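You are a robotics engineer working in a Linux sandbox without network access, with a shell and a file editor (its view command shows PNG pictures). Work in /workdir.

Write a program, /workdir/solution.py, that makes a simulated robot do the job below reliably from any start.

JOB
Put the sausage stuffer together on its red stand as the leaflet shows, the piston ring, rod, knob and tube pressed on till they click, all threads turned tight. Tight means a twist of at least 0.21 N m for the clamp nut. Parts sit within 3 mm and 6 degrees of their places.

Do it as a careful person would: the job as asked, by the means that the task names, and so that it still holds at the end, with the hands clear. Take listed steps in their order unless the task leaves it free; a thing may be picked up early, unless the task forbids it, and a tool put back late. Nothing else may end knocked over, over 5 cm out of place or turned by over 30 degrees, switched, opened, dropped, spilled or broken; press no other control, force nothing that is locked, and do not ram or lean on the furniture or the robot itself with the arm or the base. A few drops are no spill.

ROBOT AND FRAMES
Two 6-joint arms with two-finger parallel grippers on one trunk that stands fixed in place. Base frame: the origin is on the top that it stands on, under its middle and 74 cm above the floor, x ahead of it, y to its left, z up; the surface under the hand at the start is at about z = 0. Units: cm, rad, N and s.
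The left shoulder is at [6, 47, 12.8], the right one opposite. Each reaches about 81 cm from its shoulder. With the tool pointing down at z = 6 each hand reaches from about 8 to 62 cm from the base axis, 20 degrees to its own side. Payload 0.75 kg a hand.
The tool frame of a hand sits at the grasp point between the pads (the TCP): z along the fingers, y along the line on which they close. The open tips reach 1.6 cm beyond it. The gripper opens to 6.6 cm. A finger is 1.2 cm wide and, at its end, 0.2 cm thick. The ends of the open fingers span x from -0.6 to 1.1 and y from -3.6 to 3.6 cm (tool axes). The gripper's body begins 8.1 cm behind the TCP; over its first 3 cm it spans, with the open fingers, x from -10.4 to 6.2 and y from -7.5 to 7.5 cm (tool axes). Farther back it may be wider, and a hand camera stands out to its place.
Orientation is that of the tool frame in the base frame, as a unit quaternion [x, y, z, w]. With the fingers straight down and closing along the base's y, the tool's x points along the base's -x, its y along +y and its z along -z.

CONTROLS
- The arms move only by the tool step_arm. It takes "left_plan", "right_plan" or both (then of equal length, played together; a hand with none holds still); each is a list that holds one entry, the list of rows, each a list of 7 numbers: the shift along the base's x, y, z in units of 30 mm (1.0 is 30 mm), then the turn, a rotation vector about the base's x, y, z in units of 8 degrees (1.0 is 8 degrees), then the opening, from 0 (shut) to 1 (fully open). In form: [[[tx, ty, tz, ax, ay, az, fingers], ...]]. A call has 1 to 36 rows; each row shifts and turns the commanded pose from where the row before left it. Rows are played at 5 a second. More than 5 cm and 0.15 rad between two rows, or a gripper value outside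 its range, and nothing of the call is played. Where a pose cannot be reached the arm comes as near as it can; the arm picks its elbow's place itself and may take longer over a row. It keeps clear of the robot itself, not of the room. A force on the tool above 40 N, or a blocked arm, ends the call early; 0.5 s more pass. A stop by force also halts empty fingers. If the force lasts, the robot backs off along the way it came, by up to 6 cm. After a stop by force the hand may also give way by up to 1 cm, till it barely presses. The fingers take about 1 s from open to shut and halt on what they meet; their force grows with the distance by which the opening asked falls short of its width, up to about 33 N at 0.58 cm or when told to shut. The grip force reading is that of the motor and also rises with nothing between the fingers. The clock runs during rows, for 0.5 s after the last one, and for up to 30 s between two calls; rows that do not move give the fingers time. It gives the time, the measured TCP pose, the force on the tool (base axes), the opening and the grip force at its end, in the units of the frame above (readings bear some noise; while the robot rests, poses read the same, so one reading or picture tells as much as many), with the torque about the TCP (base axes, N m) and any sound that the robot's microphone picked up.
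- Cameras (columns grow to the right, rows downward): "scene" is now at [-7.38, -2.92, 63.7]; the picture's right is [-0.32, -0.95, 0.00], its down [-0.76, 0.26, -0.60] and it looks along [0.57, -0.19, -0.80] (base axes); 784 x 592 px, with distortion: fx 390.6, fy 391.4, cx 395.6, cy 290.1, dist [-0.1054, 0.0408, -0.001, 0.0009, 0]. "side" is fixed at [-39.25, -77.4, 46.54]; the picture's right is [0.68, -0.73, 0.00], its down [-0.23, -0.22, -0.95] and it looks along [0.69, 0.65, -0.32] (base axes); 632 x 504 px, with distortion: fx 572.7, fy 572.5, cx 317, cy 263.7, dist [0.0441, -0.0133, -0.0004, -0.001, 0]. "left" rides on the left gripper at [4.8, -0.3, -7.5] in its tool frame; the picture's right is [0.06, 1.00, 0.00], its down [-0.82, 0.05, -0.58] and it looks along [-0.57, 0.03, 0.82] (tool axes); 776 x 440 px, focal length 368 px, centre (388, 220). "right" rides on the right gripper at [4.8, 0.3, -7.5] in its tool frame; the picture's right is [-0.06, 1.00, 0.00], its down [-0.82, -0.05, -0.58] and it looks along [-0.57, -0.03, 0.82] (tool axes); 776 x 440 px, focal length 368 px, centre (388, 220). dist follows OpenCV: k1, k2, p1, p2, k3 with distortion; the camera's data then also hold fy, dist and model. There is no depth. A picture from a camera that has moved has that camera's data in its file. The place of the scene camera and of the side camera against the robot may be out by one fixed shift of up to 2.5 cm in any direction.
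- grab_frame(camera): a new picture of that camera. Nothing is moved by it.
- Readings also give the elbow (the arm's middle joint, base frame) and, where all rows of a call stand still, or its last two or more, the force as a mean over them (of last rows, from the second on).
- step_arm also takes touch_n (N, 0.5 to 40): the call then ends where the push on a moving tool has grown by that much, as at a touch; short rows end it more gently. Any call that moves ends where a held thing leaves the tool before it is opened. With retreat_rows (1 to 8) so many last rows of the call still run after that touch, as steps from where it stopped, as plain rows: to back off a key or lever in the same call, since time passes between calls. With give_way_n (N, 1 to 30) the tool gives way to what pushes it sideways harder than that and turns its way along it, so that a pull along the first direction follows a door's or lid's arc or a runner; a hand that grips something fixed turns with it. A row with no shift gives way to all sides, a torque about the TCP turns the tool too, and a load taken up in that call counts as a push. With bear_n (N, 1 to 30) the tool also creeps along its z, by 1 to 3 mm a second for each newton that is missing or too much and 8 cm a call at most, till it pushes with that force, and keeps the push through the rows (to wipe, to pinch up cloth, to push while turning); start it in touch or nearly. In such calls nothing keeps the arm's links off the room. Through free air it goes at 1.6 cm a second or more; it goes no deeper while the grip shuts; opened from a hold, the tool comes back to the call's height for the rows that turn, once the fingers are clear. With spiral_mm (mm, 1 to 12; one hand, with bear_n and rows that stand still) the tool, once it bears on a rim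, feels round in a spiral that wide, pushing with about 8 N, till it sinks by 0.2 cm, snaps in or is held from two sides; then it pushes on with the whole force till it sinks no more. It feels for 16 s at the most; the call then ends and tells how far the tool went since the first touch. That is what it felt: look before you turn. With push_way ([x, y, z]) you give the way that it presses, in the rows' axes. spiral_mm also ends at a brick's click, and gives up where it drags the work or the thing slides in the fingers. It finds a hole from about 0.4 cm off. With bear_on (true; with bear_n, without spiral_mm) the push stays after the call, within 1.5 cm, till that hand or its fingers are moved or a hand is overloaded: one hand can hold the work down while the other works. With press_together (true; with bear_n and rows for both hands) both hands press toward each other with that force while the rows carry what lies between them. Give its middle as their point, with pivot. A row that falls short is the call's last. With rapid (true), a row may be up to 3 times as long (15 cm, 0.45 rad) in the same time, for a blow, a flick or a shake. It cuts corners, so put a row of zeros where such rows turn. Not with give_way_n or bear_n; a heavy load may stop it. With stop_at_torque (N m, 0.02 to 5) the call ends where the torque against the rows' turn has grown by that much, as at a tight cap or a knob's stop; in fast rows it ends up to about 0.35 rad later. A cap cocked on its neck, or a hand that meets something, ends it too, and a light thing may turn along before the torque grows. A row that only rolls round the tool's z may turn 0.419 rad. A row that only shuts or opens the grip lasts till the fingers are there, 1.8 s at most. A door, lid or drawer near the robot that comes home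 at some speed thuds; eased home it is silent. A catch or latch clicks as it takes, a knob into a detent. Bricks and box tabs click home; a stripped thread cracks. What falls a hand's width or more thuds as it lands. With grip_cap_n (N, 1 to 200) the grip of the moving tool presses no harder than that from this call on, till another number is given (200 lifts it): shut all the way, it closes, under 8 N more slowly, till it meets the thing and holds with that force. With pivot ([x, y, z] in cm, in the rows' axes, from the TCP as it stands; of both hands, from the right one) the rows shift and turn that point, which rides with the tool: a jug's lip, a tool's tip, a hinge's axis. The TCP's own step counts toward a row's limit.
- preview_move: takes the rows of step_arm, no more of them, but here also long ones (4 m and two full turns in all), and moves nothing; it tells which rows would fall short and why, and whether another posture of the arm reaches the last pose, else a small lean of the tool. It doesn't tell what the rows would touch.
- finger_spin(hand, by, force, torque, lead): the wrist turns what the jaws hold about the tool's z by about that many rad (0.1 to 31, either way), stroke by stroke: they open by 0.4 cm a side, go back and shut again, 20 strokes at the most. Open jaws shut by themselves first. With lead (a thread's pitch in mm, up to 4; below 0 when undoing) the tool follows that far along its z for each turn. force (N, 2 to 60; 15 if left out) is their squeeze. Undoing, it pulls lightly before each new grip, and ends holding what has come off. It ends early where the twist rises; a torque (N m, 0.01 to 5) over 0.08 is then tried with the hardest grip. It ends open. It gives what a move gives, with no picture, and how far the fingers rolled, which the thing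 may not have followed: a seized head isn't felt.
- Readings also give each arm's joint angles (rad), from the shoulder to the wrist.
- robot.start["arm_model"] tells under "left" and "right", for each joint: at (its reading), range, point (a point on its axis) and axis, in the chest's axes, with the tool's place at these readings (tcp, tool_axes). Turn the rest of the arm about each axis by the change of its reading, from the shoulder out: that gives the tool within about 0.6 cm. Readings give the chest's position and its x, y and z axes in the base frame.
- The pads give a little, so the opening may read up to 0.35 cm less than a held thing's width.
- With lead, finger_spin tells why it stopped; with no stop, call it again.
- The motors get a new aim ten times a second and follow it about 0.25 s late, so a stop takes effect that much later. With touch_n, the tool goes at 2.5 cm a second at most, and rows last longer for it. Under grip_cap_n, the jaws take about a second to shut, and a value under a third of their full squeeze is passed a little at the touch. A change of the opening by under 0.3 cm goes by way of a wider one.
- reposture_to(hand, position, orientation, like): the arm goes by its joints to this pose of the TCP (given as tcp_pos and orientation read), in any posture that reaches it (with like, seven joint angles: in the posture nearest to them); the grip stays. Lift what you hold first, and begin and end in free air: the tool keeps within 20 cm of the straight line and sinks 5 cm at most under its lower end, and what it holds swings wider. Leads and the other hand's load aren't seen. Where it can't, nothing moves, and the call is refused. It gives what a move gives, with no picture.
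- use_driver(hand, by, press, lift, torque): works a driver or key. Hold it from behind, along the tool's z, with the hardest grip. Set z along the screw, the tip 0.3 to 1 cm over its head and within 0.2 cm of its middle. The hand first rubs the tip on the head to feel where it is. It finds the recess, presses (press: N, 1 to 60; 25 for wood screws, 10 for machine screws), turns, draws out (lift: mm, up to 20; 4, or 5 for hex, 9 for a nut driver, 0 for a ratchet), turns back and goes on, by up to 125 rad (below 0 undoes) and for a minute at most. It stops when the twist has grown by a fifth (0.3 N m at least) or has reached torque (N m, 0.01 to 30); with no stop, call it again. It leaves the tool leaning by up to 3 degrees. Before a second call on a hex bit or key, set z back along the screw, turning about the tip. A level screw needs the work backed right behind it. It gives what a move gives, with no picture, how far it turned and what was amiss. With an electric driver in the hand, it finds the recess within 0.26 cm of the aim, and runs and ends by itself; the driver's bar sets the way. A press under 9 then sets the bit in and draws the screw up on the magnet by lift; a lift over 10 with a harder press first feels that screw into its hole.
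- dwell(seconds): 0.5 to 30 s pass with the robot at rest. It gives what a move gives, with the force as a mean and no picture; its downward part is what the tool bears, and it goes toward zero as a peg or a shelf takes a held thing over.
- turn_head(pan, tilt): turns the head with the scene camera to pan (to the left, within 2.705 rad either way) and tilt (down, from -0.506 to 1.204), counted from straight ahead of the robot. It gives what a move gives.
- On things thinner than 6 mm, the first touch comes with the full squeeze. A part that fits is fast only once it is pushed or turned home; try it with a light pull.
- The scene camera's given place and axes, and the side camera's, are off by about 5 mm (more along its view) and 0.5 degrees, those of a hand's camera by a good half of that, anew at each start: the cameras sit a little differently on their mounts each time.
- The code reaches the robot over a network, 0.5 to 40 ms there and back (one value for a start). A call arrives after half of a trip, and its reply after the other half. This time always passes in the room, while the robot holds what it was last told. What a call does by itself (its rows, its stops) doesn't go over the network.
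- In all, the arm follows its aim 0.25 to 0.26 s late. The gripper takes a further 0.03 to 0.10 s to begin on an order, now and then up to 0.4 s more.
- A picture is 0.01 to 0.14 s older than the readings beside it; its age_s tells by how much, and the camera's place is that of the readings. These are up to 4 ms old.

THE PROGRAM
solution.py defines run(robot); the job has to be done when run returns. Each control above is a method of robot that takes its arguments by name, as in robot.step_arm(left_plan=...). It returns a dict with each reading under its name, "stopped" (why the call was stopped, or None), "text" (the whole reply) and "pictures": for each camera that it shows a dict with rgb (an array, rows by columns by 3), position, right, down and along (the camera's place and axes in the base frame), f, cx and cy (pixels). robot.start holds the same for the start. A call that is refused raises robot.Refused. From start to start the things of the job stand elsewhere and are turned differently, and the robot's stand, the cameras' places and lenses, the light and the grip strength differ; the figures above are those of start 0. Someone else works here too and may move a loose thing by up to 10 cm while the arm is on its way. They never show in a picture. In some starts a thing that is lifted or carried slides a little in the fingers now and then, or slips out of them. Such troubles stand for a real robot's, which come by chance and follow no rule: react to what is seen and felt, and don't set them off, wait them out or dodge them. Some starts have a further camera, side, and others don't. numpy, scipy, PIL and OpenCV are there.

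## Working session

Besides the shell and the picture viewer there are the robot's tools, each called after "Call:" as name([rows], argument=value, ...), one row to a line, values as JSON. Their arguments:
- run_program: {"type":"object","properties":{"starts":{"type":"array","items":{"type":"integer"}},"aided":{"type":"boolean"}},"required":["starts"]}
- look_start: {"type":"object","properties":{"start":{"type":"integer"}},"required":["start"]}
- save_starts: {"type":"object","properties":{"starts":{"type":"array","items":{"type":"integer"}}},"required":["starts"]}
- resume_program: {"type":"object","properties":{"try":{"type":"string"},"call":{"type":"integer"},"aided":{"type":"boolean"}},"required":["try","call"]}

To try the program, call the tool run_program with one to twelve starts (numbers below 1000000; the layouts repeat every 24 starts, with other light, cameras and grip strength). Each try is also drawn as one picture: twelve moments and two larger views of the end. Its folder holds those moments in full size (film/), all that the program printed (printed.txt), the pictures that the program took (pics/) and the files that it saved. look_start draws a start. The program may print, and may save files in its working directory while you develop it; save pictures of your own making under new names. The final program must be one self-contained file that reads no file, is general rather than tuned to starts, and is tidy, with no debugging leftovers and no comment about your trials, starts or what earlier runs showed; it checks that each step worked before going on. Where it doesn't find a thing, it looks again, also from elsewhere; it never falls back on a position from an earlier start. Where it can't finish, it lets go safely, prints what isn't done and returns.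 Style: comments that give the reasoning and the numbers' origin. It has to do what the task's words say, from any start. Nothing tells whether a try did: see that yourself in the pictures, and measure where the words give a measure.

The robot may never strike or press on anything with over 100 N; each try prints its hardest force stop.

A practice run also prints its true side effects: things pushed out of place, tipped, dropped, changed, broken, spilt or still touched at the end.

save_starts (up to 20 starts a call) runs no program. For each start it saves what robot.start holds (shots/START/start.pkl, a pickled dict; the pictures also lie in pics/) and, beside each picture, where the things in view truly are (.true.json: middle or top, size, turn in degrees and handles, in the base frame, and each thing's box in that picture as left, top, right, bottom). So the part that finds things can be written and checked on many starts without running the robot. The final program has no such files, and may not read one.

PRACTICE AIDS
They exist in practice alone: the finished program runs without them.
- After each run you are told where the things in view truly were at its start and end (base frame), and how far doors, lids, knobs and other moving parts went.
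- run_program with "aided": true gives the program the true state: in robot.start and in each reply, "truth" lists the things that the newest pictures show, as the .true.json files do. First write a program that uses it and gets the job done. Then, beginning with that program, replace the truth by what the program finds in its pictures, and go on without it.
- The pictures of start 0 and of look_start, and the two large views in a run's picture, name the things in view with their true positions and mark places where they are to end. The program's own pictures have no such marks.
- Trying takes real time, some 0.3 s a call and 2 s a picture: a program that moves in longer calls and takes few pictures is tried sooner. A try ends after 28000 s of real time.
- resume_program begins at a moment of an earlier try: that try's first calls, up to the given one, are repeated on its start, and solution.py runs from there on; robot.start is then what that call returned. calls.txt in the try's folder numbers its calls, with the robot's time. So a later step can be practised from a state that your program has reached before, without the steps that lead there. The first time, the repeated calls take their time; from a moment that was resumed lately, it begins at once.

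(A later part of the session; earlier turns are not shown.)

Call:
run_program(starts=[298,299,300,301,302,303,304,305,306,307,308,309])

```text
start 298: the program ran to its end; ended at 778 s after 503 calls; force stops 0; side effects: none; picture: runs/056_start298/film.png
truly, at the start (base frame, cm): base seal middle [30.9, -43.6, 2.0], turned 93.0 degrees; stuffer barrel middle [37.5, 4.6, 6.3], turned 179.0 degrees; piston middle [46.9, 4.6, 1.7], turned 31.0 degrees; yoke bar middle [27.0, -31.5, 0.6], turned -9.0 degrees; guide bush middle [20.3, -20.2, 1.0], turned 171.0 degrees; piston ring middle [40.2, -43.0, 2.1], turned 93.0 degrees; push rod middle [47.7, -42.6, 8.3], turned 93.0 degrees; clamp nut middle [18.6, -12.6, 0.8], turned 112.0 degrees; clamp nut middle [30.4, -6.1, 0.8], turned -166.0 degrees; palm knob middle [12.4, -0.2, 1.7], turned 1.0 degrees; stuffing tube middle [44.0, -23.0, 1.2], turned -58.0 degrees; walnut base middle [32.4, 46.7, 5.7], turned -90.0 degrees; candle cup middle [45.4, 39.2, 1.6], turned 90.0 degrees; parts rest middle [38.7, -43.1, 1.9], turned 3.0 degrees; leaflet middle [62.3, 46.7, 13.3], turned -90.0 degrees; candle middle [36.9, 72.0, 4.4], turned 90.0 degrees
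truly, at the end (base frame, cm): base seal middle [36.0, -15.7, 4.9], turned 129.0 degrees; stuffer barrel middle [35.9, -15.8, 11.3], turned 31.0 degrees; piston middle [35.9, -15.8, 6.8], turned 17.0 degrees; yoke bar middle [35.8, -15.8, 18.2], turned 90.0 degrees; guide bush middle [35.9, -15.8, 18.7], turned 154.0 degrees; piston ring middle [35.9, -15.8, 6.4], turned -179.0 degrees; push rod middle [35.9, -15.8, 14.4], turned 133.0 degrees; clamp nut middle [35.9, -10.4, 19.6], turned 13.0 degrees; clamp nut middle [35.9, -21.2, 19.6], turned -176.0 degrees; palm knob middle [35.9, -15.8, 22.4], turned 20.0 degrees; stuffing tube middle [25.6, -15.8, 3.0], turned -90.0 degrees; walnut base middle [32.4, 46.7, 5.7], turned -90.0 degrees; candle cup middle [45.4, 39.2, 1.6], turned 90.0 degrees; parts rest middle [38.7, -43.1, 1.9], turned 3.0 degrees; leaflet middle [62.3, 46.7, 13.3], turned -90.0 degrees; candle middle [36.9, 72.0, 4.4], turned 90.0 degrees
mount piston: the barrel has to be put aside first
The stuffer is together.

start 299: the program ran to its end; ended at 704 s after 459 calls; force stops 0; side effects: none; picture: runs/056_start299/film.png
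truly, at the start (base frame, cm): base seal middle [26.1, -42.1, 2.0], turned 99.0 degrees; stuffer barrel middle [24.8, -0.8, 6.3], turned -167.0 degrees; piston middle [35.1, 0.8, 1.7], turned -25.0 degrees; yoke bar middle [18.2, -30.6, 0.6], turned -4.0 degrees; guide bush middle [47.3, -1.5, 1.0], turned 161.0 degrees; piston ring middle [35.3, -40.7, 2.1], turned 99.0 degrees; push rod middle [42.7, -39.6, 8.3], turned 99.0 degrees; clamp nut middle [15.6, 10.0, 0.8], turned 125.0 degrees; clamp nut middle [25.3, -17.6, 0.8], turned 38.0 degrees; palm knob middle [46.3, 8.7, 1.7], turned -58.0 degrees; stuffing tube middle [42.8, -27.5, 1.2], turned -36.0 degrees; walnut base middle [32.4, 46.7, 5.7], turned -90.0 degrees; candle cup middle [45.4, 39.2, 1.6], turned 90.0 degrees; parts rest middle [33.8, -40.9, 1.9], turned 9.0 degrees; candle middle [29.9, 72.0, 4.4], turned 90.0 degrees; candle middle [36.9, 72.0, 4.4], turned 90.0 degrees
truly, at the end (base frame, cm): base seal middle [35.9, -15.7, 4.9], turned 134.0 degrees; stuffer barrel middle [35.9, -15.8, 11.4], turned -176.0 degrees; piston middle [35.8, -15.7, 6.8], turned -13.0 degrees; yoke bar middle [35.9, -15.7, 18.2], turned 90.0 degrees; guide bush middle [35.9, -15.7, 18.7], turned 137.0 degrees; piston ring middle [35.8, -15.7, 6.4], turned 107.0 degrees; push rod middle [35.8, -15.7, 14.4], turned 135.0 degrees; clamp nut middle [35.9, -21.2, 19.6], turned 125.0 degrees; clamp nut middle [35.9, -10.4, 19.6], turned -156.0 degrees; palm knob middle [35.8, -15.7, 22.4], turned -24.0 degrees; stuffing tube middle [25.6, -15.8, 3.0], turned -90.0 degrees; walnut base middle [32.4, 46.7, 5.7], turned -90.0 degrees; candle cup middle [45.4, 39.2, 1.6], turned 90.0 degrees; parts rest middle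 [33.8, -40.9, 1.9], turned 9.0 degrees; candle middle [29.9, 72.0, 4.4], turned 90.0 degrees; candle middle [36.9, 72.0, 4.4], turned 90.0 degrees
mount bush: there is nothing between the fingers
The stuffer is together.

start 300: the program ran to its end; ended at 808 s after 538 calls; force stops 0; side effects: none; picture: runs/056_start300/film.png
truly, at the start (base frame, cm): base seal middle [22.2, -45.1, 2.0], turned 82.0 degrees; stuffer barrel middle [30.6, -5.9, 6.3], turned -138.0 degrees; piston middle [21.0, -15.3, 1.7], turned 167.0 degrees; yoke bar middle [15.3, -28.2, 0.6], turned -130.0 degrees; guide bush middle [37.5, 4.8, 1.0], turned 18.0 degrees; piston ring middle [31.4, -46.3, 2.1], turned 82.0 degrees; push rod middle [38.9, -47.4, 8.3], turned 82.0 degrees; clamp nut middle [29.7, -35.9, 0.8], turned -87.0 degrees; clamp nut middle [27.1, -13.7, 0.8], turned 0.0 degrees; palm knob middle [19.5, -1.7, 1.7], turned -166.0 degrees; stuffing tube middle [42.0, -33.2, 1.2], turned -82.0 degrees; walnut base middle [32.4, 41.7, 5.7], turned -90.0 degrees; parts rest middle [30.0, -46.1, 1.9], turned -8.0 degrees; candle middle [29.9, 67.0, 4.4], turned 90.0 degrees; candle middle [36.9, 67.0, 4.4], turned 90.0 degrees; candle cup middle [45.4, 34.2, 1.6], turned 90.0 degrees
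truly, at the end (base frame, cm): base seal middle [35.9, -20.8, 4.9], turned 132.0 degrees; stuffer barrel middle [35.9, -20.8, 11.4], turned -122.0 degrees; piston middle [35.9, -20.8, 6.8], turned 148.0 degrees; yoke bar middle [35.9, -20.7, 18.2], turned -90.0 degrees; guide bush middle [35.9, -20.8, 18.7], turned -4.0 degrees; piston ring middle [35.9, -20.8, 6.4], turned 111.0 degrees; push rod middle [35.9, -20.7, 14.4], turned 133.0 degrees; clamp nut middle [35.9, -15.4, 19.6], turned -156.0 degrees; clamp nut middle [35.9, -26.2, 19.6], turned -61.0 degrees; palm knob middle [35.9, -20.7, 22.4], turned 159.0 degrees; stuffing tube middle [25.6, -20.8, 3.0], turned -90.0 degrees; walnut base middle [32.4, 41.7, 5.7], turned -90.0 degrees; parts rest middle [29.9, -46.1, 1.9], turned -8.0 degrees; candle middle [29.9, 67.0, 4.4], turned 90.0 degrees; candle middle [36.9, 67.0, 4.4], turned 90.0 degrees; candle cup middle [45.4, 34.2, 1.6], turned 90.0 degrees
mount ring: there is nothing between the fingers
tighten nut 2: there is nothing between the fingers
The stuffer is together.

start 301: the program ran to its end; ended at 684 s after 463 calls; force stops 0; side effects: none; picture: runs/056_start301/film.png
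truly, at the start (base frame, cm): base seal middle [30.0, -41.4, 2.0], turned 75.0 degrees; stuffer barrel middle [35.5, -1.2, 6.3], turned 171.0 degrees; piston middle [21.4, 3.9, 1.7], turned -23.0 degrees; yoke bar middle [26.9, -29.6, 0.6], turned 178.0 degrees; guide bush middle [47.0, -10.7, 1.0], turned 115.0 degrees; piston ring middle [39.0, -43.7, 2.1], turned 75.0 degrees; push rod middle [46.3, -45.6, 8.3], turned 75.0 degrees; clamp nut middle [15.9, -19.7, 0.8], turned -180.0 degrees; clamp nut middle [24.3, -7.8, 0.8], turned 22.0 degrees; palm knob middle [26.2, -21.8, 1.7], turned 12.0 degrees; stuffing tube middle [40.9, -27.9, 1.2], turned -41.0 degrees; walnut base middle [32.4, 46.7, 5.7], turned -90.0 degrees; candle cup middle [45.4, 39.2, 1.6], turned 90.0 degrees; candle middle [29.9, 72.0, 4.4], turned 90.0 degrees; candle middle [36.9, 72.0, 4.4], turned 90.0 degrees; drip pan middle [34.4, 24.7, 0.6], turned 90.0 degrees
truly, at the end (base frame, cm): base seal middle [36.0, -15.8, 4.9], turned 112.0 degrees; stuffer barrel middle [35.9, -15.8, 11.3], turned -124.0 degrees; piston middle [35.9, -15.7, 6.8], turned -46.0 degrees; yoke bar middle [35.8, -15.7, 18.2], turned -90.0 degrees; guide bush middle [35.9, -15.7, 18.7], turned 43.0 degrees; piston ring middle [35.9, -15.7, 6.4], turned 102.0 degrees; push rod middle [35.9, -15.7, 14.4], turned 125.0 degrees; clamp nut middle [35.9, -21.2, 19.6], turned -177.0 degrees; clamp nut middle [35.9, -10.4, 19.6], turned -62.0 degrees; palm knob middle [35.9, -15.7, 22.4], turned -106.0 degrees; stuffing tube middle [25.6, -15.8, 3.0], turned -90.0 degrees; walnut base middle [32.4, 46.7, 5.7], turned -90.0 degrees; candle cup middle [45.4, 39.2, 1.6], turned 90.0 degrees; candle middle [29.9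, 72.0, 4.4], turned 90.0 degrees; candle middle [36.9, 72.0, 4.4], turned 90.0 degrees; drip pan middle [34.4, 24.7, 0.6], turned 90.0 degrees
The stuffer is together.

start 302: the program ran to its end; ended at 875 s after 578 calls; force stops 0; side effects: none; picture: runs/056_start302/film.png
truly, at the start (base frame, cm): base seal middle [23.8, -47.8, 2.0], turned 95.0 degrees; stuffer barrel middle [40.1, 0.9, 6.3], turned 73.0 degrees; piston middle [24.6, 1.3, 1.7], turned 35.0 degrees; yoke bar middle [40.9, -12.6, 0.6], turned 64.0 degrees; guide bush middle [7.4, -11.6, 1.0], turned 111.0 degrees; piston ring middle [33.1, -47.0, 2.1], turned 95.0 degrees; push rod middle [40.5, -46.3, 8.3], turned 95.0 degrees; clamp nut middle [28.0, -7.2, 0.8], turned 89.0 degrees; clamp nut middle [22.1, -22.3, 0.8], turned 71.0 degrees; palm knob middle [10.4, -18.0, 1.7], turned -157.0 degrees; stuffing tube middle [39.0, -28.1, 1.2], turned -51.0 degrees; walnut base middle [27.4, 41.7, 5.7], turned -90.0 degrees; candle middle [31.9, 67.0, 4.4], turned 90.0 degrees; candle cup middle [40.4, 34.2, 1.6], turned 90.0 degrees; candle middle [38.9, 67.0, 4.4], turned 90.0 degrees; leaflet middle [57.3, 41.7, 13.3], turned -90.0 degrees
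truly, at the end (base frame, cm): base seal middle [30.9, -20.7, 4.9], turned 151.0 degrees; stuffer barrel middle [30.9, -20.8, 11.4], turned 76.0 degrees; piston middle [30.8, -20.7, 6.8], turned 19.0 degrees; yoke bar middle [30.9, -20.8, 18.2], turned 90.0 degrees; guide bush middle [30.9, -20.7, 18.7], turned 67.0 degrees; piston ring middle [30.8, -20.7, 6.4], turned -170.0 degrees; push rod middle [30.8, -20.7, 14.4], turned 144.0 degrees; clamp nut middle [30.9, -15.4, 19.6], turned -8.0 degrees; clamp nut middle [30.9, -26.2, 19.6], turned 17.0 degrees; palm knob middle [30.8, -20.7, 22.4], turned 175.0 degrees; stuffing tube middle [20.6, -20.8, 3.0], turned -90.0 degrees; walnut base middle [27.4, 41.7, 5.7], turned -90.0 degrees; candle middle [31.9, 67.0, 4.4], turned 90.0 degrees; candle cup middle [40.4, 34.2, 1.6], turned 90.0 degrees; candle middle [38.9, 67.0, 4.4], turned 90.0 degrees; leaflet middle [57.3, 41.7, 13.3], turned -90.0 degrees
mount ring: there is nothing between the fingers
mount nut 1: the nut 1 has been moved
mount tube: the tube needs another grip
The stuffer is together.

start 303: the program ran to its end; ended at 692 s after 473 calls; force stops 0; side effects: none; picture: runs/056_start303/film.png
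truly, at the start (base frame, cm): base seal middle [22.0, -44.2, 2.0], turned 99.0 degrees; stuffer barrel middle [23.1, -1.8, 6.3], turned -16.0 degrees; piston middle [33.7, -2.1, 1.7], turned -12.0 degrees; yoke bar middle [23.6, -31.3, 0.6], turned 1.0 degrees; guide bush middle [19.9, -10.0, 1.0], turned -91.0 degrees; piston ring middle [31.2, -42.7, 2.1], turned 99.0 degrees; push rod middle [38.6, -41.6, 8.3], turned 99.0 degrees; clamp nut middle [40.5, -10.4, 0.8], turned -82.0 degrees; clamp nut middle [42.0, -22.7, 0.8], turned -171.0 degrees; palm knob middle [14.0, -23.2, 1.7], turned 97.0 degrees; stuffing tube middle [37.5, -33.4, 1.2], turned -89.0 degrees; walnut base middle [27.4, 46.7, 5.7], turned -90.0 degrees; parts rest middle [29.8, -43.0, 1.9], turned 9.0 degrees; candle cup middle [40.4, 39.2, 1.6], turned 90.0 degrees; leaflet middle [57.3, 46.7, 13.3], turned -90.0 degrees; candle middle [31.9, 72.0, 4.4], turned 90.0 degrees
truly, at the end (base frame, cm): base seal middle [30.9, -15.8, 4.9], turned 135.0 degrees; stuffer barrel middle [30.9, -15.8, 11.3], turned -28.0 degrees; piston middle [30.9, -15.7, 6.8], turned 0.0 degrees; yoke bar middle [30.8, -15.7, 18.2], turned 90.0 degrees; guide bush middle [30.8, -15.7, 18.7], turned -82.0 degrees; piston ring middle [30.9, -15.7, 6.4], turned 107.0 degrees; push rod middle [30.9, -15.7, 14.4], turned 143.0 degrees; clamp nut middle [30.9, -10.4, 19.6], turned -144.0 degrees; clamp nut middle [30.9, -21.2, 19.6], turned -123.0 degrees; palm knob middle [30.9, -15.7, 22.4], turned 76.0 degrees; stuffing tube middle [20.6, -15.8, 3.0], turned -90.0 degrees; walnut base middle [27.4, 46.7, 5.7], turned -90.0 degrees; parts rest middle [29.8, -43.0, 1.9], turned 9.0 degrees; candle cup middle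 [40.4, 39.2, 1.6], turned 90.0 degrees; leaflet middle [57.3, 46.7, 13.3], turned -90.0 degrees; candle middle [31.9, 72.0, 4.4], turned 90.0 degrees
The stuffer is together.

start 304: the program ran to its end; ended at 784 s after 533 calls; force stops 0; side effects: none; picture: runs/056_start304/film.png
truly, at the start (base frame, cm): base seal middle [26.4, -43.7, 2.0], turned 84.0 degrees; stuffer barrel middle [46.6, -19.2, 6.3], turned -84.0 degrees; piston middle [16.9, -3.0, 1.7], turned -92.0 degrees; yoke bar middle [21.1, -28.9, 0.6], turned -102.0 degrees; guide bush middle [46.0, 4.7, 1.0], turned 133.0 degrees; piston ring middle [35.7, -44.6, 2.1], turned 84.0 degrees; push rod middle [43.1, -45.4, 8.3], turned 84.0 degrees; clamp nut middle [31.5, -33.4, 0.8], turned 84.0 degrees; clamp nut middle [23.7, -15.5, 0.8], turned -80.0 degrees; palm knob middle [41.4, -2.2, 1.7], turned -27.0 degrees; stuffing tube middle [44.6, -33.3, 1.2], turned -69.0 degrees; walnut base middle [32.4, 41.7, 5.7], turned -90.0 degrees; candle middle [29.9, 67.0, 4.4], turned 90.0 degrees; candle middle [36.9, 67.0, 4.4], turned 90.0 degrees; parts rest middle [34.2, -44.5, 1.9], turned -6.0 degrees; candle cup middle [45.4, 34.2, 1.6], turned 90.0 degrees
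truly, at the end (base frame, cm): base seal middle [35.9, -20.7, 4.9], turned 125.0 degrees; stuffer barrel middle [35.8, -20.8, 11.3], turned -63.0 degrees; piston middle [35.8, -20.8, 6.8], turned -117.0 degrees; yoke bar middle [35.9, -20.7, 18.2], turned -90.0 degrees; guide bush middle [35.9, -20.7, 18.7], turned 123.0 degrees; piston ring middle [35.8, -20.8, 6.4], turned 111.0 degrees; push rod middle [35.8, -20.8, 14.4], turned 139.0 degrees; clamp nut middle [35.9, -26.2, 19.6], turned 121.0 degrees; clamp nut middle [35.9, -15.4, 19.6], turned 171.0 degrees; palm knob middle [35.8, -20.8, 22.4], turned -119.0 degrees; stuffing tube middle [25.6, -20.8, 3.0], turned -90.0 degrees; walnut base middle [32.4, 41.7, 5.7], turned -90.0 degrees; candle middle [29.9, 67.0, 4.4], turned 90.0 degrees; candle middle [36.9, 67.0, 4.4], turned 90.0 degrees; parts rest middle [34.2, -44.5, 1.9], turned -6.0 degrees; candle cup middle [45.4, 34.2, 1.6], turned 90.0 degrees
The stuffer is together.

start 305: the program ran to its end; ended at 666 s after 459 calls; force stops 0; side effects: none; picture: runs/056_start305/film.png
truly, at the start (base frame, cm): base seal middle [23.4, -40.6, 2.0], turned 73.0 degrees; stuffer barrel middle [20.6, 3.2, 6.3], turned 48.0 degrees; piston middle [9.4, -14.9, 1.7], turned 39.0 degrees; yoke bar middle [10.3, -25.6, 0.6], turned -155.0 degrees; guide bush middle [41.5, 0.5, 1.0], turned 75.0 degrees; piston ring middle [32.3, -43.2, 2.1], turned 73.0 degrees; push rod middle [39.5, -45.4, 8.3], turned 73.0 degrees; clamp nut middle [29.9, -4.5, 0.8], turned 65.0 degrees; clamp nut middle [43.7, -11.9, 0.8], turned 100.0 degrees; palm knob middle [19.9, -14.5, 1.7], turned 64.0 degrees; stuffing tube middle [40.3, -25.6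, 1.2], turned -35.0 degrees; walnut base middle [27.4, 46.7, 5.7], turned -90.0 degrees; parts rest middle [30.9, -42.8, 1.9], turned -17.0 degrees; candle cup middle [40.4, 39.2, 1.6], turned 90.0 degrees; leaflet middle [57.3, 46.7, 13.3], turned -90.0 degrees; candle middle [31.9, 72.0, 4.4], turned 90.0 degrees
truly, at the end (base frame, cm): base seal middle [31.0, -15.8, 4.9], turned 105.0 degrees; stuffer barrel middle [30.9, -15.8, 11.3], turned 37.0 degrees; piston middle [30.9, -15.8, 6.8], turned 7.0 degrees; yoke bar middle [30.9, -15.8, 18.2], turned -90.0 degrees; guide bush middle [30.9, -15.7, 18.7], turned -1.0 degrees; piston ring middle [30.9, -15.8, 6.4], turned 100.0 degrees; push rod middle [30.9, -15.7, 14.4], turned 126.0 degrees; clamp nut middle [30.9, -10.4, 19.6], turned 13.0 degrees; clamp nut middle [30.9, -21.2, 19.6], turned 145.0 degrees; palm knob middle [30.9, -15.7, 22.4], turned -20.0 degrees; stuffing tube middle [20.6, -15.8, 3.0], turned -90.0 degrees; walnut base middle [27.4, 46.7, 5.7], turned -90.0 degrees; candle cup middle [40.4, 39.2, 1.6], turned 90.0 degrees; parts rest middle [30.8, -42.9, 1.9], turned -17.0 degrees; leaflet middle [57.3, 46.7, 13.3], turned -90.0 degrees; candle middle [31.9, 72.0, 4.4], turned 90.0 degrees
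The stuffer is together.

start 306: the program ran to its end; ended at 742 s after 507 calls; force stops 0; side effects: none; picture: runs/056_start306/film.png
truly, at the start (base frame, cm): base seal middle [23.7, -45.2, 2.0], turned 103.0 degrees; stuffer barrel middle [40.0, -19.9, 6.3], turned -6.0 degrees; piston middle [17.8, 8.5, 1.7], turned 36.0 degrees; yoke bar middle [14.2, -29.2, 0.6], turned -137.0 degrees; guide bush middle [31.1, -2.6, 1.0], turned -169.0 degrees; piston ring middle [32.7, -43.0, 2.1], turned 103.0 degrees; push rod middle [40.0, -41.2, 8.3], turned 103.0 degrees; clamp nut middle [13.2, -13.4, 0.8], turned 11.0 degrees; clamp nut middle [20.9, 1.1, 0.8], turned -6.0 degrees; palm knob middle [33.6, 9.4, 1.7], turned -134.0 degrees; stuffing tube middle [34.1, -32.7, 1.2], turned -90.0 degrees; walnut base middle [27.4, 46.7, 5.7], turned -90.0 degrees; candle cup middle [40.4, 39.2, 1.6], turned 90.0 degrees; parts rest middle [31.3, -43.3, 1.9], turned 13.0 degrees; leaflet middle [57.3, 46.7, 13.3], turned -90.0 degrees; candle middle [31.9, 72.0, 4.4], turned 90.0 degrees
truly, at the end (base frame, cm): base seal middle [30.9, -15.7, 4.9], turned 157.0 degrees; stuffer barrel middle [30.9, -15.8, 11.4], turned -49.0 degrees; piston middle [30.8, -15.8, 6.8], turned 14.0 degrees; yoke bar middle [30.8, -15.8, 18.2], turned -90.0 degrees; guide bush middle [30.8, -15.8, 18.7], turned -168.0 degrees; piston ring middle [30.8, -15.8, 6.4], turned -177.0 degrees; push rod middle [30.8, -15.8, 14.4], turned 148.0 degrees; clamp nut middle [30.9, -21.2, 19.6], turned 34.0 degrees; clamp nut middle [30.9, -10.4, 19.6], turned -98.0 degrees; palm knob middle [30.8, -15.8, 22.4], turned -146.0 degrees; stuffing tube middle [20.6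, -15.8, 3.0], turned -90.0 degrees; walnut base middle [27.4, 46.7, 5.7], turned -90.0 degrees; candle cup middle [40.4, 39.2, 1.6], turned 90.0 degrees; parts rest middle [31.2, -43.4, 1.9], turned 13.0 degrees; leaflet middle [57.3, 46.7, 13.3], turned -90.0 degrees; candle middle [31.9, 72.0, 4.4], turned 90.0 degrees
The stuffer is together.

start 307: the program ran to its end; ended at 764 s after 521 calls; force stops 0; side effects: none; picture: runs/056_start307/film.png
truly, at the start (base frame, cm): base seal middle [24.6, -41.7, 2.0], turned 99.0 degrees; stuffer barrel middle [27.0, 1.0, 6.3], turned -2.0 degrees; piston middle [11.8, -2.1, 1.7], turned 72.0 degrees; yoke bar middle [9.6, -25.2, 0.6], turned -10.0 degrees; guide bush middle [17.5, -12.0, 1.0], turned -3.0 degrees; piston ring middle [33.8, -40.3, 2.1], turned 99.0 degrees; push rod middle [41.2, -39.1, 8.3], turned 99.0 degrees; clamp nut middle [26.6, -6.2, 0.8], turned 157.0 degrees; clamp nut middle [15.0, 8.6, 0.8], turned 73.0 degrees; palm knob middle [36.3, -4.7, 1.7], turned -112.0 degrees; stuffing tube middle [35.1, -29.0, 1.2], turned -95.0 degrees; walnut base middle [27.4, 46.7, 5.7], turned -90.0 degrees; parts rest middle [32.3, -40.5, 1.9], turned 9.0 degrees; candle cup middle [40.4, 39.2, 1.6], turned 90.0 degrees; leaflet middle [57.3, 46.7, 13.3], turned -90.0 degrees; candle middle [31.9, 72.0, 4.4], turned 90.0 degrees
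truly, at the end (base frame, cm): base seal middle [30.9, -15.8, 4.9], turned 140.0 degrees; stuffer barrel middle [30.9, -15.7, 11.4], turned 1.0 degrees; piston middle [30.9, -15.7, 6.8], turned 40.0 degrees; yoke bar middle [30.8, -15.8, 18.2], turned -90.0 degrees; guide bush middle [30.9, -15.8, 18.7], turned -24.0 degrees; piston ring middle [30.9, -15.7, 6.4], turned 112.0 degrees; push rod middle [30.9, -15.7, 14.4], turned 139.0 degrees; clamp nut middle [30.9, -10.4, 19.6], turned 93.0 degrees; clamp nut middle [30.9, -21.2, 19.6], turned 90.0 degrees; palm knob middle [30.9, -15.7, 22.4], turned -148.0 degrees; stuffing tube middle [20.6, -15.8, 3.0], turned -90.0 degrees; walnut base middle [27.4, 46.7, 5.7], turned -90.0 degrees; parts rest middle [32.2, -40.5, 1.9], turned 9.0 degrees; candle cup middle [40.4, 39.2, 1.6], turned 90.0 degrees; leaflet middle [57.3, 46.7, 13.3], turned -90.0 degrees; candle middle [31.9, 72.0, 4.4], turned 90.0 degrees
The stuffer is together.

start 308: the program ran to its end; ended at 755 s after 509 calls; force stops 0; side effects: none; picture: runs/056_start308/film.png
truly, at the start (base frame, cm): base seal middle [24.9, -39.1, 2.0], turned 81.0 degrees; stuffer barrel middle [39.9, 6.5, 6.3], turned 97.0 degrees; piston middle [11.6, 8.0, 1.7], turned 76.0 degrees; yoke bar middle [14.9, -10.7, 0.6], turned 93.0 degrees; guide bush middle [27.2, 3.2, 1.0], turned 2.0 degrees; piston ring middle [34.1, -40.5, 2.1], turned 81.0 degrees; push rod middle [41.5, -41.7, 8.3], turned 81.0 degrees; clamp nut middle [34.8, -3.4, 0.8], turned 155.0 degrees; clamp nut middle [37.3, -31.8, 0.8], turned -92.0 degrees; palm knob middle [42.5, -8.5, 1.7], turned -113.0 degrees; stuffing tube middle [27.6, -26.3, 1.2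], turned -100.0 degrees; walnut base middle [27.4, 46.7, 5.7], turned -90.0 degrees; candle cup middle [40.4, 39.2, 1.6], turned 90.0 degrees; leaflet middle [57.3, 46.7, 13.3], turned -90.0 degrees; parts rest middle [32.6, -40.3, 1.9], turned -9.0 degrees; candle middle [31.9, 72.0, 4.4], turned 90.0 degrees
truly, at the end (base frame, cm): base seal middle [31.0, -15.8, 4.9], turned 101.0 degrees; stuffer barrel middle [30.9, -15.7, 11.3], turned 103.0 degrees; piston middle [30.8, -15.8, 6.8], turned 41.0 degrees; yoke bar middle [30.9, -15.8, 18.2], turned 90.0 degrees; guide bush middle [30.8, -15.7, 18.7], turned -65.0 degrees; piston ring middle [30.8, -15.8, 6.4], turned 106.0 degrees; push rod middle [30.8, -15.8, 14.4], turned 121.0 degrees; clamp nut middle [30.9, -10.4, 19.6], turned 38.0 degrees; clamp nut middle [30.9, -21.2, 19.6], turned 4.0 degrees; palm knob middle [30.8, -15.7, 22.4], turned -106.0 degrees; stuffing tube middle [20.6, -15.8, 3.0], turned -90.0 degrees; walnut base middle [27.4, 46.7, 5.7], turned -90.0 degrees; candle cup middle [40.4, 39.2, 1.6], turned 90.0 degrees; leaflet middle [57.3, 46.7, 13.3], turned -90.0 degrees; parts rest middle [32.6, -40.3, 1.9], turned -9.0 degrees; candle middle [31.9, 72.0, 4.4], turned 90.0 degrees
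mount bush: there is nothing between the fingers
mount bush: the bush needs another grip
The stuffer is together.

start 309: the program ran to its end; ended at 757 s after 501 calls; force stops 0; side effects: none; picture: runs/056_start309/film.png
truly, at the start (base frame, cm): base seal middle [21.5, -38.9, 2.0], turned 89.0 degrees; stuffer barrel middle [14.5, 3.9, 6.3], turned -65.0 degrees; piston middle [30.2, 6.1, 1.7], turned 18.0 degrees; yoke bar middle [14.0, -9.1, 0.6], turned 155.0 degrees; guide bush middle [41.5, -17.5, 1.0], turned 105.0 degrees; piston ring middle [30.8, -39.0, 2.1], turned 89.0 degrees; push rod middle [38.3, -39.1, 8.3], turned 89.0 degrees; clamp nut middle [31.6, -3.4, 0.8], turned 147.0 degrees; clamp nut middle [10.4, -18.4, 0.8], turned -173.0 degrees; palm knob middle [22.0, -21.8, 1.7], turned 48.0 degrees; stuffing tube middle [38.0, -25.8, 1.2], turned -53.0 degrees; walnut base middle [27.4, 46.7, 5.7], turned -90.0 degrees; parts rest middle [29.3, -39.0, 1.9], turned -1.0 degrees; candle cup middle [40.4, 39.2, 1.6], turned 90.0 degrees; leaflet middle [57.3, 46.7, 13.3], turned -90.0 degrees; candle middle [31.9, 72.0, 4.4], turned 90.0 degrees
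truly, at the end (base frame, cm): base seal middle [30.9, -15.7, 4.9], turned 114.0 degrees; stuffer barrel middle [30.9, -15.8, 11.3], turned -79.0 degrees; piston middle [30.9, -15.7, 6.8], turned 12.0 degrees; yoke bar middle [30.9, -15.7, 18.2], turned 90.0 degrees; guide bush middle [30.9, -15.7, 18.7], turned -162.0 degrees; piston ring middle [30.9, -15.7, 6.4], turned 99.0 degrees; push rod middle [30.9, -15.7, 14.4], turned 133.0 degrees; clamp nut middle [30.9, -10.4, 19.6], turned 59.0 degrees; clamp nut middle [30.9, -21.2, 19.6], turned -168.0 degrees; palm knob middle [30.9, -15.7, 22.4], turned -125.0 degrees; stuffing tube middle [20.6, -15.8, 3.0], turned -90.0 degrees; walnut base middle [27.4, 46.7, 5.7], turned -90.0 degrees; parts rest middle [29.3, -39.0, 1.9], turned -1.0 degrees; candle cup middle [40.4, 39.2, 1.6], turned 90.0 degrees; leaflet middle [57.3, 46.7, 13.3], turned -90.0 degrees; candle middle [31.9, 72.0, 4.4], turned 90.0 degrees
mount bush: there is nothing between the fingers
The stuffer is together.
```

```bash
cd /workdir && cmp solution.py final_055.py && cmp solution.py runs/056_start309/solution.py && cmp solution.py runs/055_start286/solution.py && echo "same file as tested"; grep -v "is together" runs/05[56]_start*/printed.txt | sed 's#runs/05._##; s#/printed.txt##'; echo; grep -l "is together" runs/05[56]_start*/printed.txt | wc -l
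```

```text
same file as tested
start287:mount ring: the ring has popped off
start287:tighten nut 2: there is nothing between the fingers
start288:mount piston: the piston has been moved
start288:tighten nut 2: there is nothing between the fingers
start291:mount tube: the tube needs another grip
start294:mount ring: there is nothing between the fingers
start294:mount ring: there is nothing between the fingers
start297:mount ring: the ring doesn't go in
start298:mount piston: the barrel has to be put aside first
start299:mount bush: there is nothing between the fingers
start300:mount ring: there is nothing between the fingers
start300:tighten nut 2: there is nothing between the fingers
start302:mount ring: there is nothing between the fingers
start302:mount nut 1: the nut 1 has been moved
start302:mount tube: the tube needs another grip
start308:mount bush: there is nothing between the fingers
start308:mount bush: the bush needs another grip
start309:mount bush: there is nothing between the fingers

24
```

View /workdir/runs/056_start300/film.png

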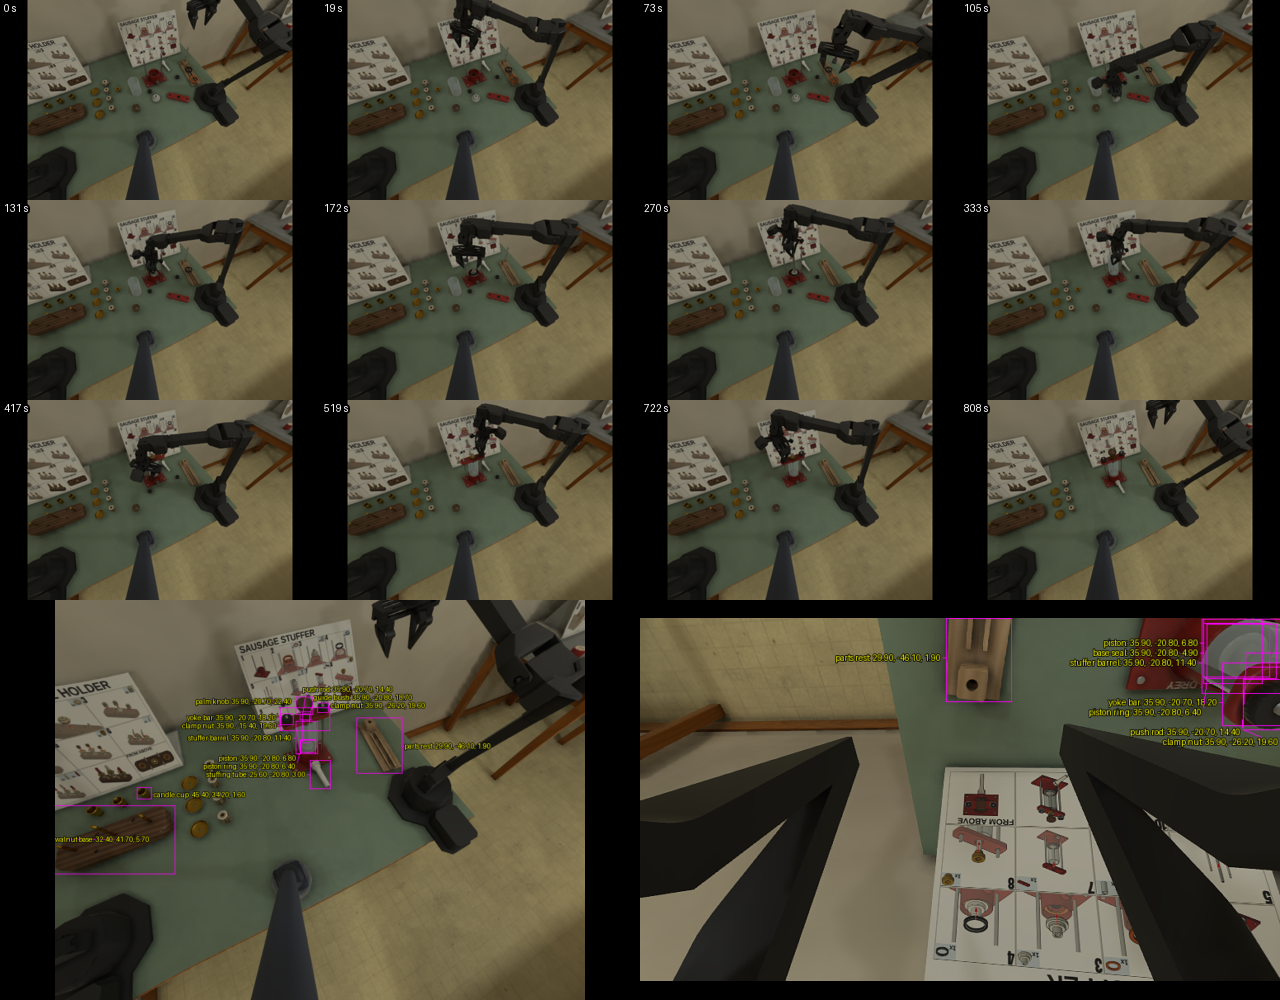

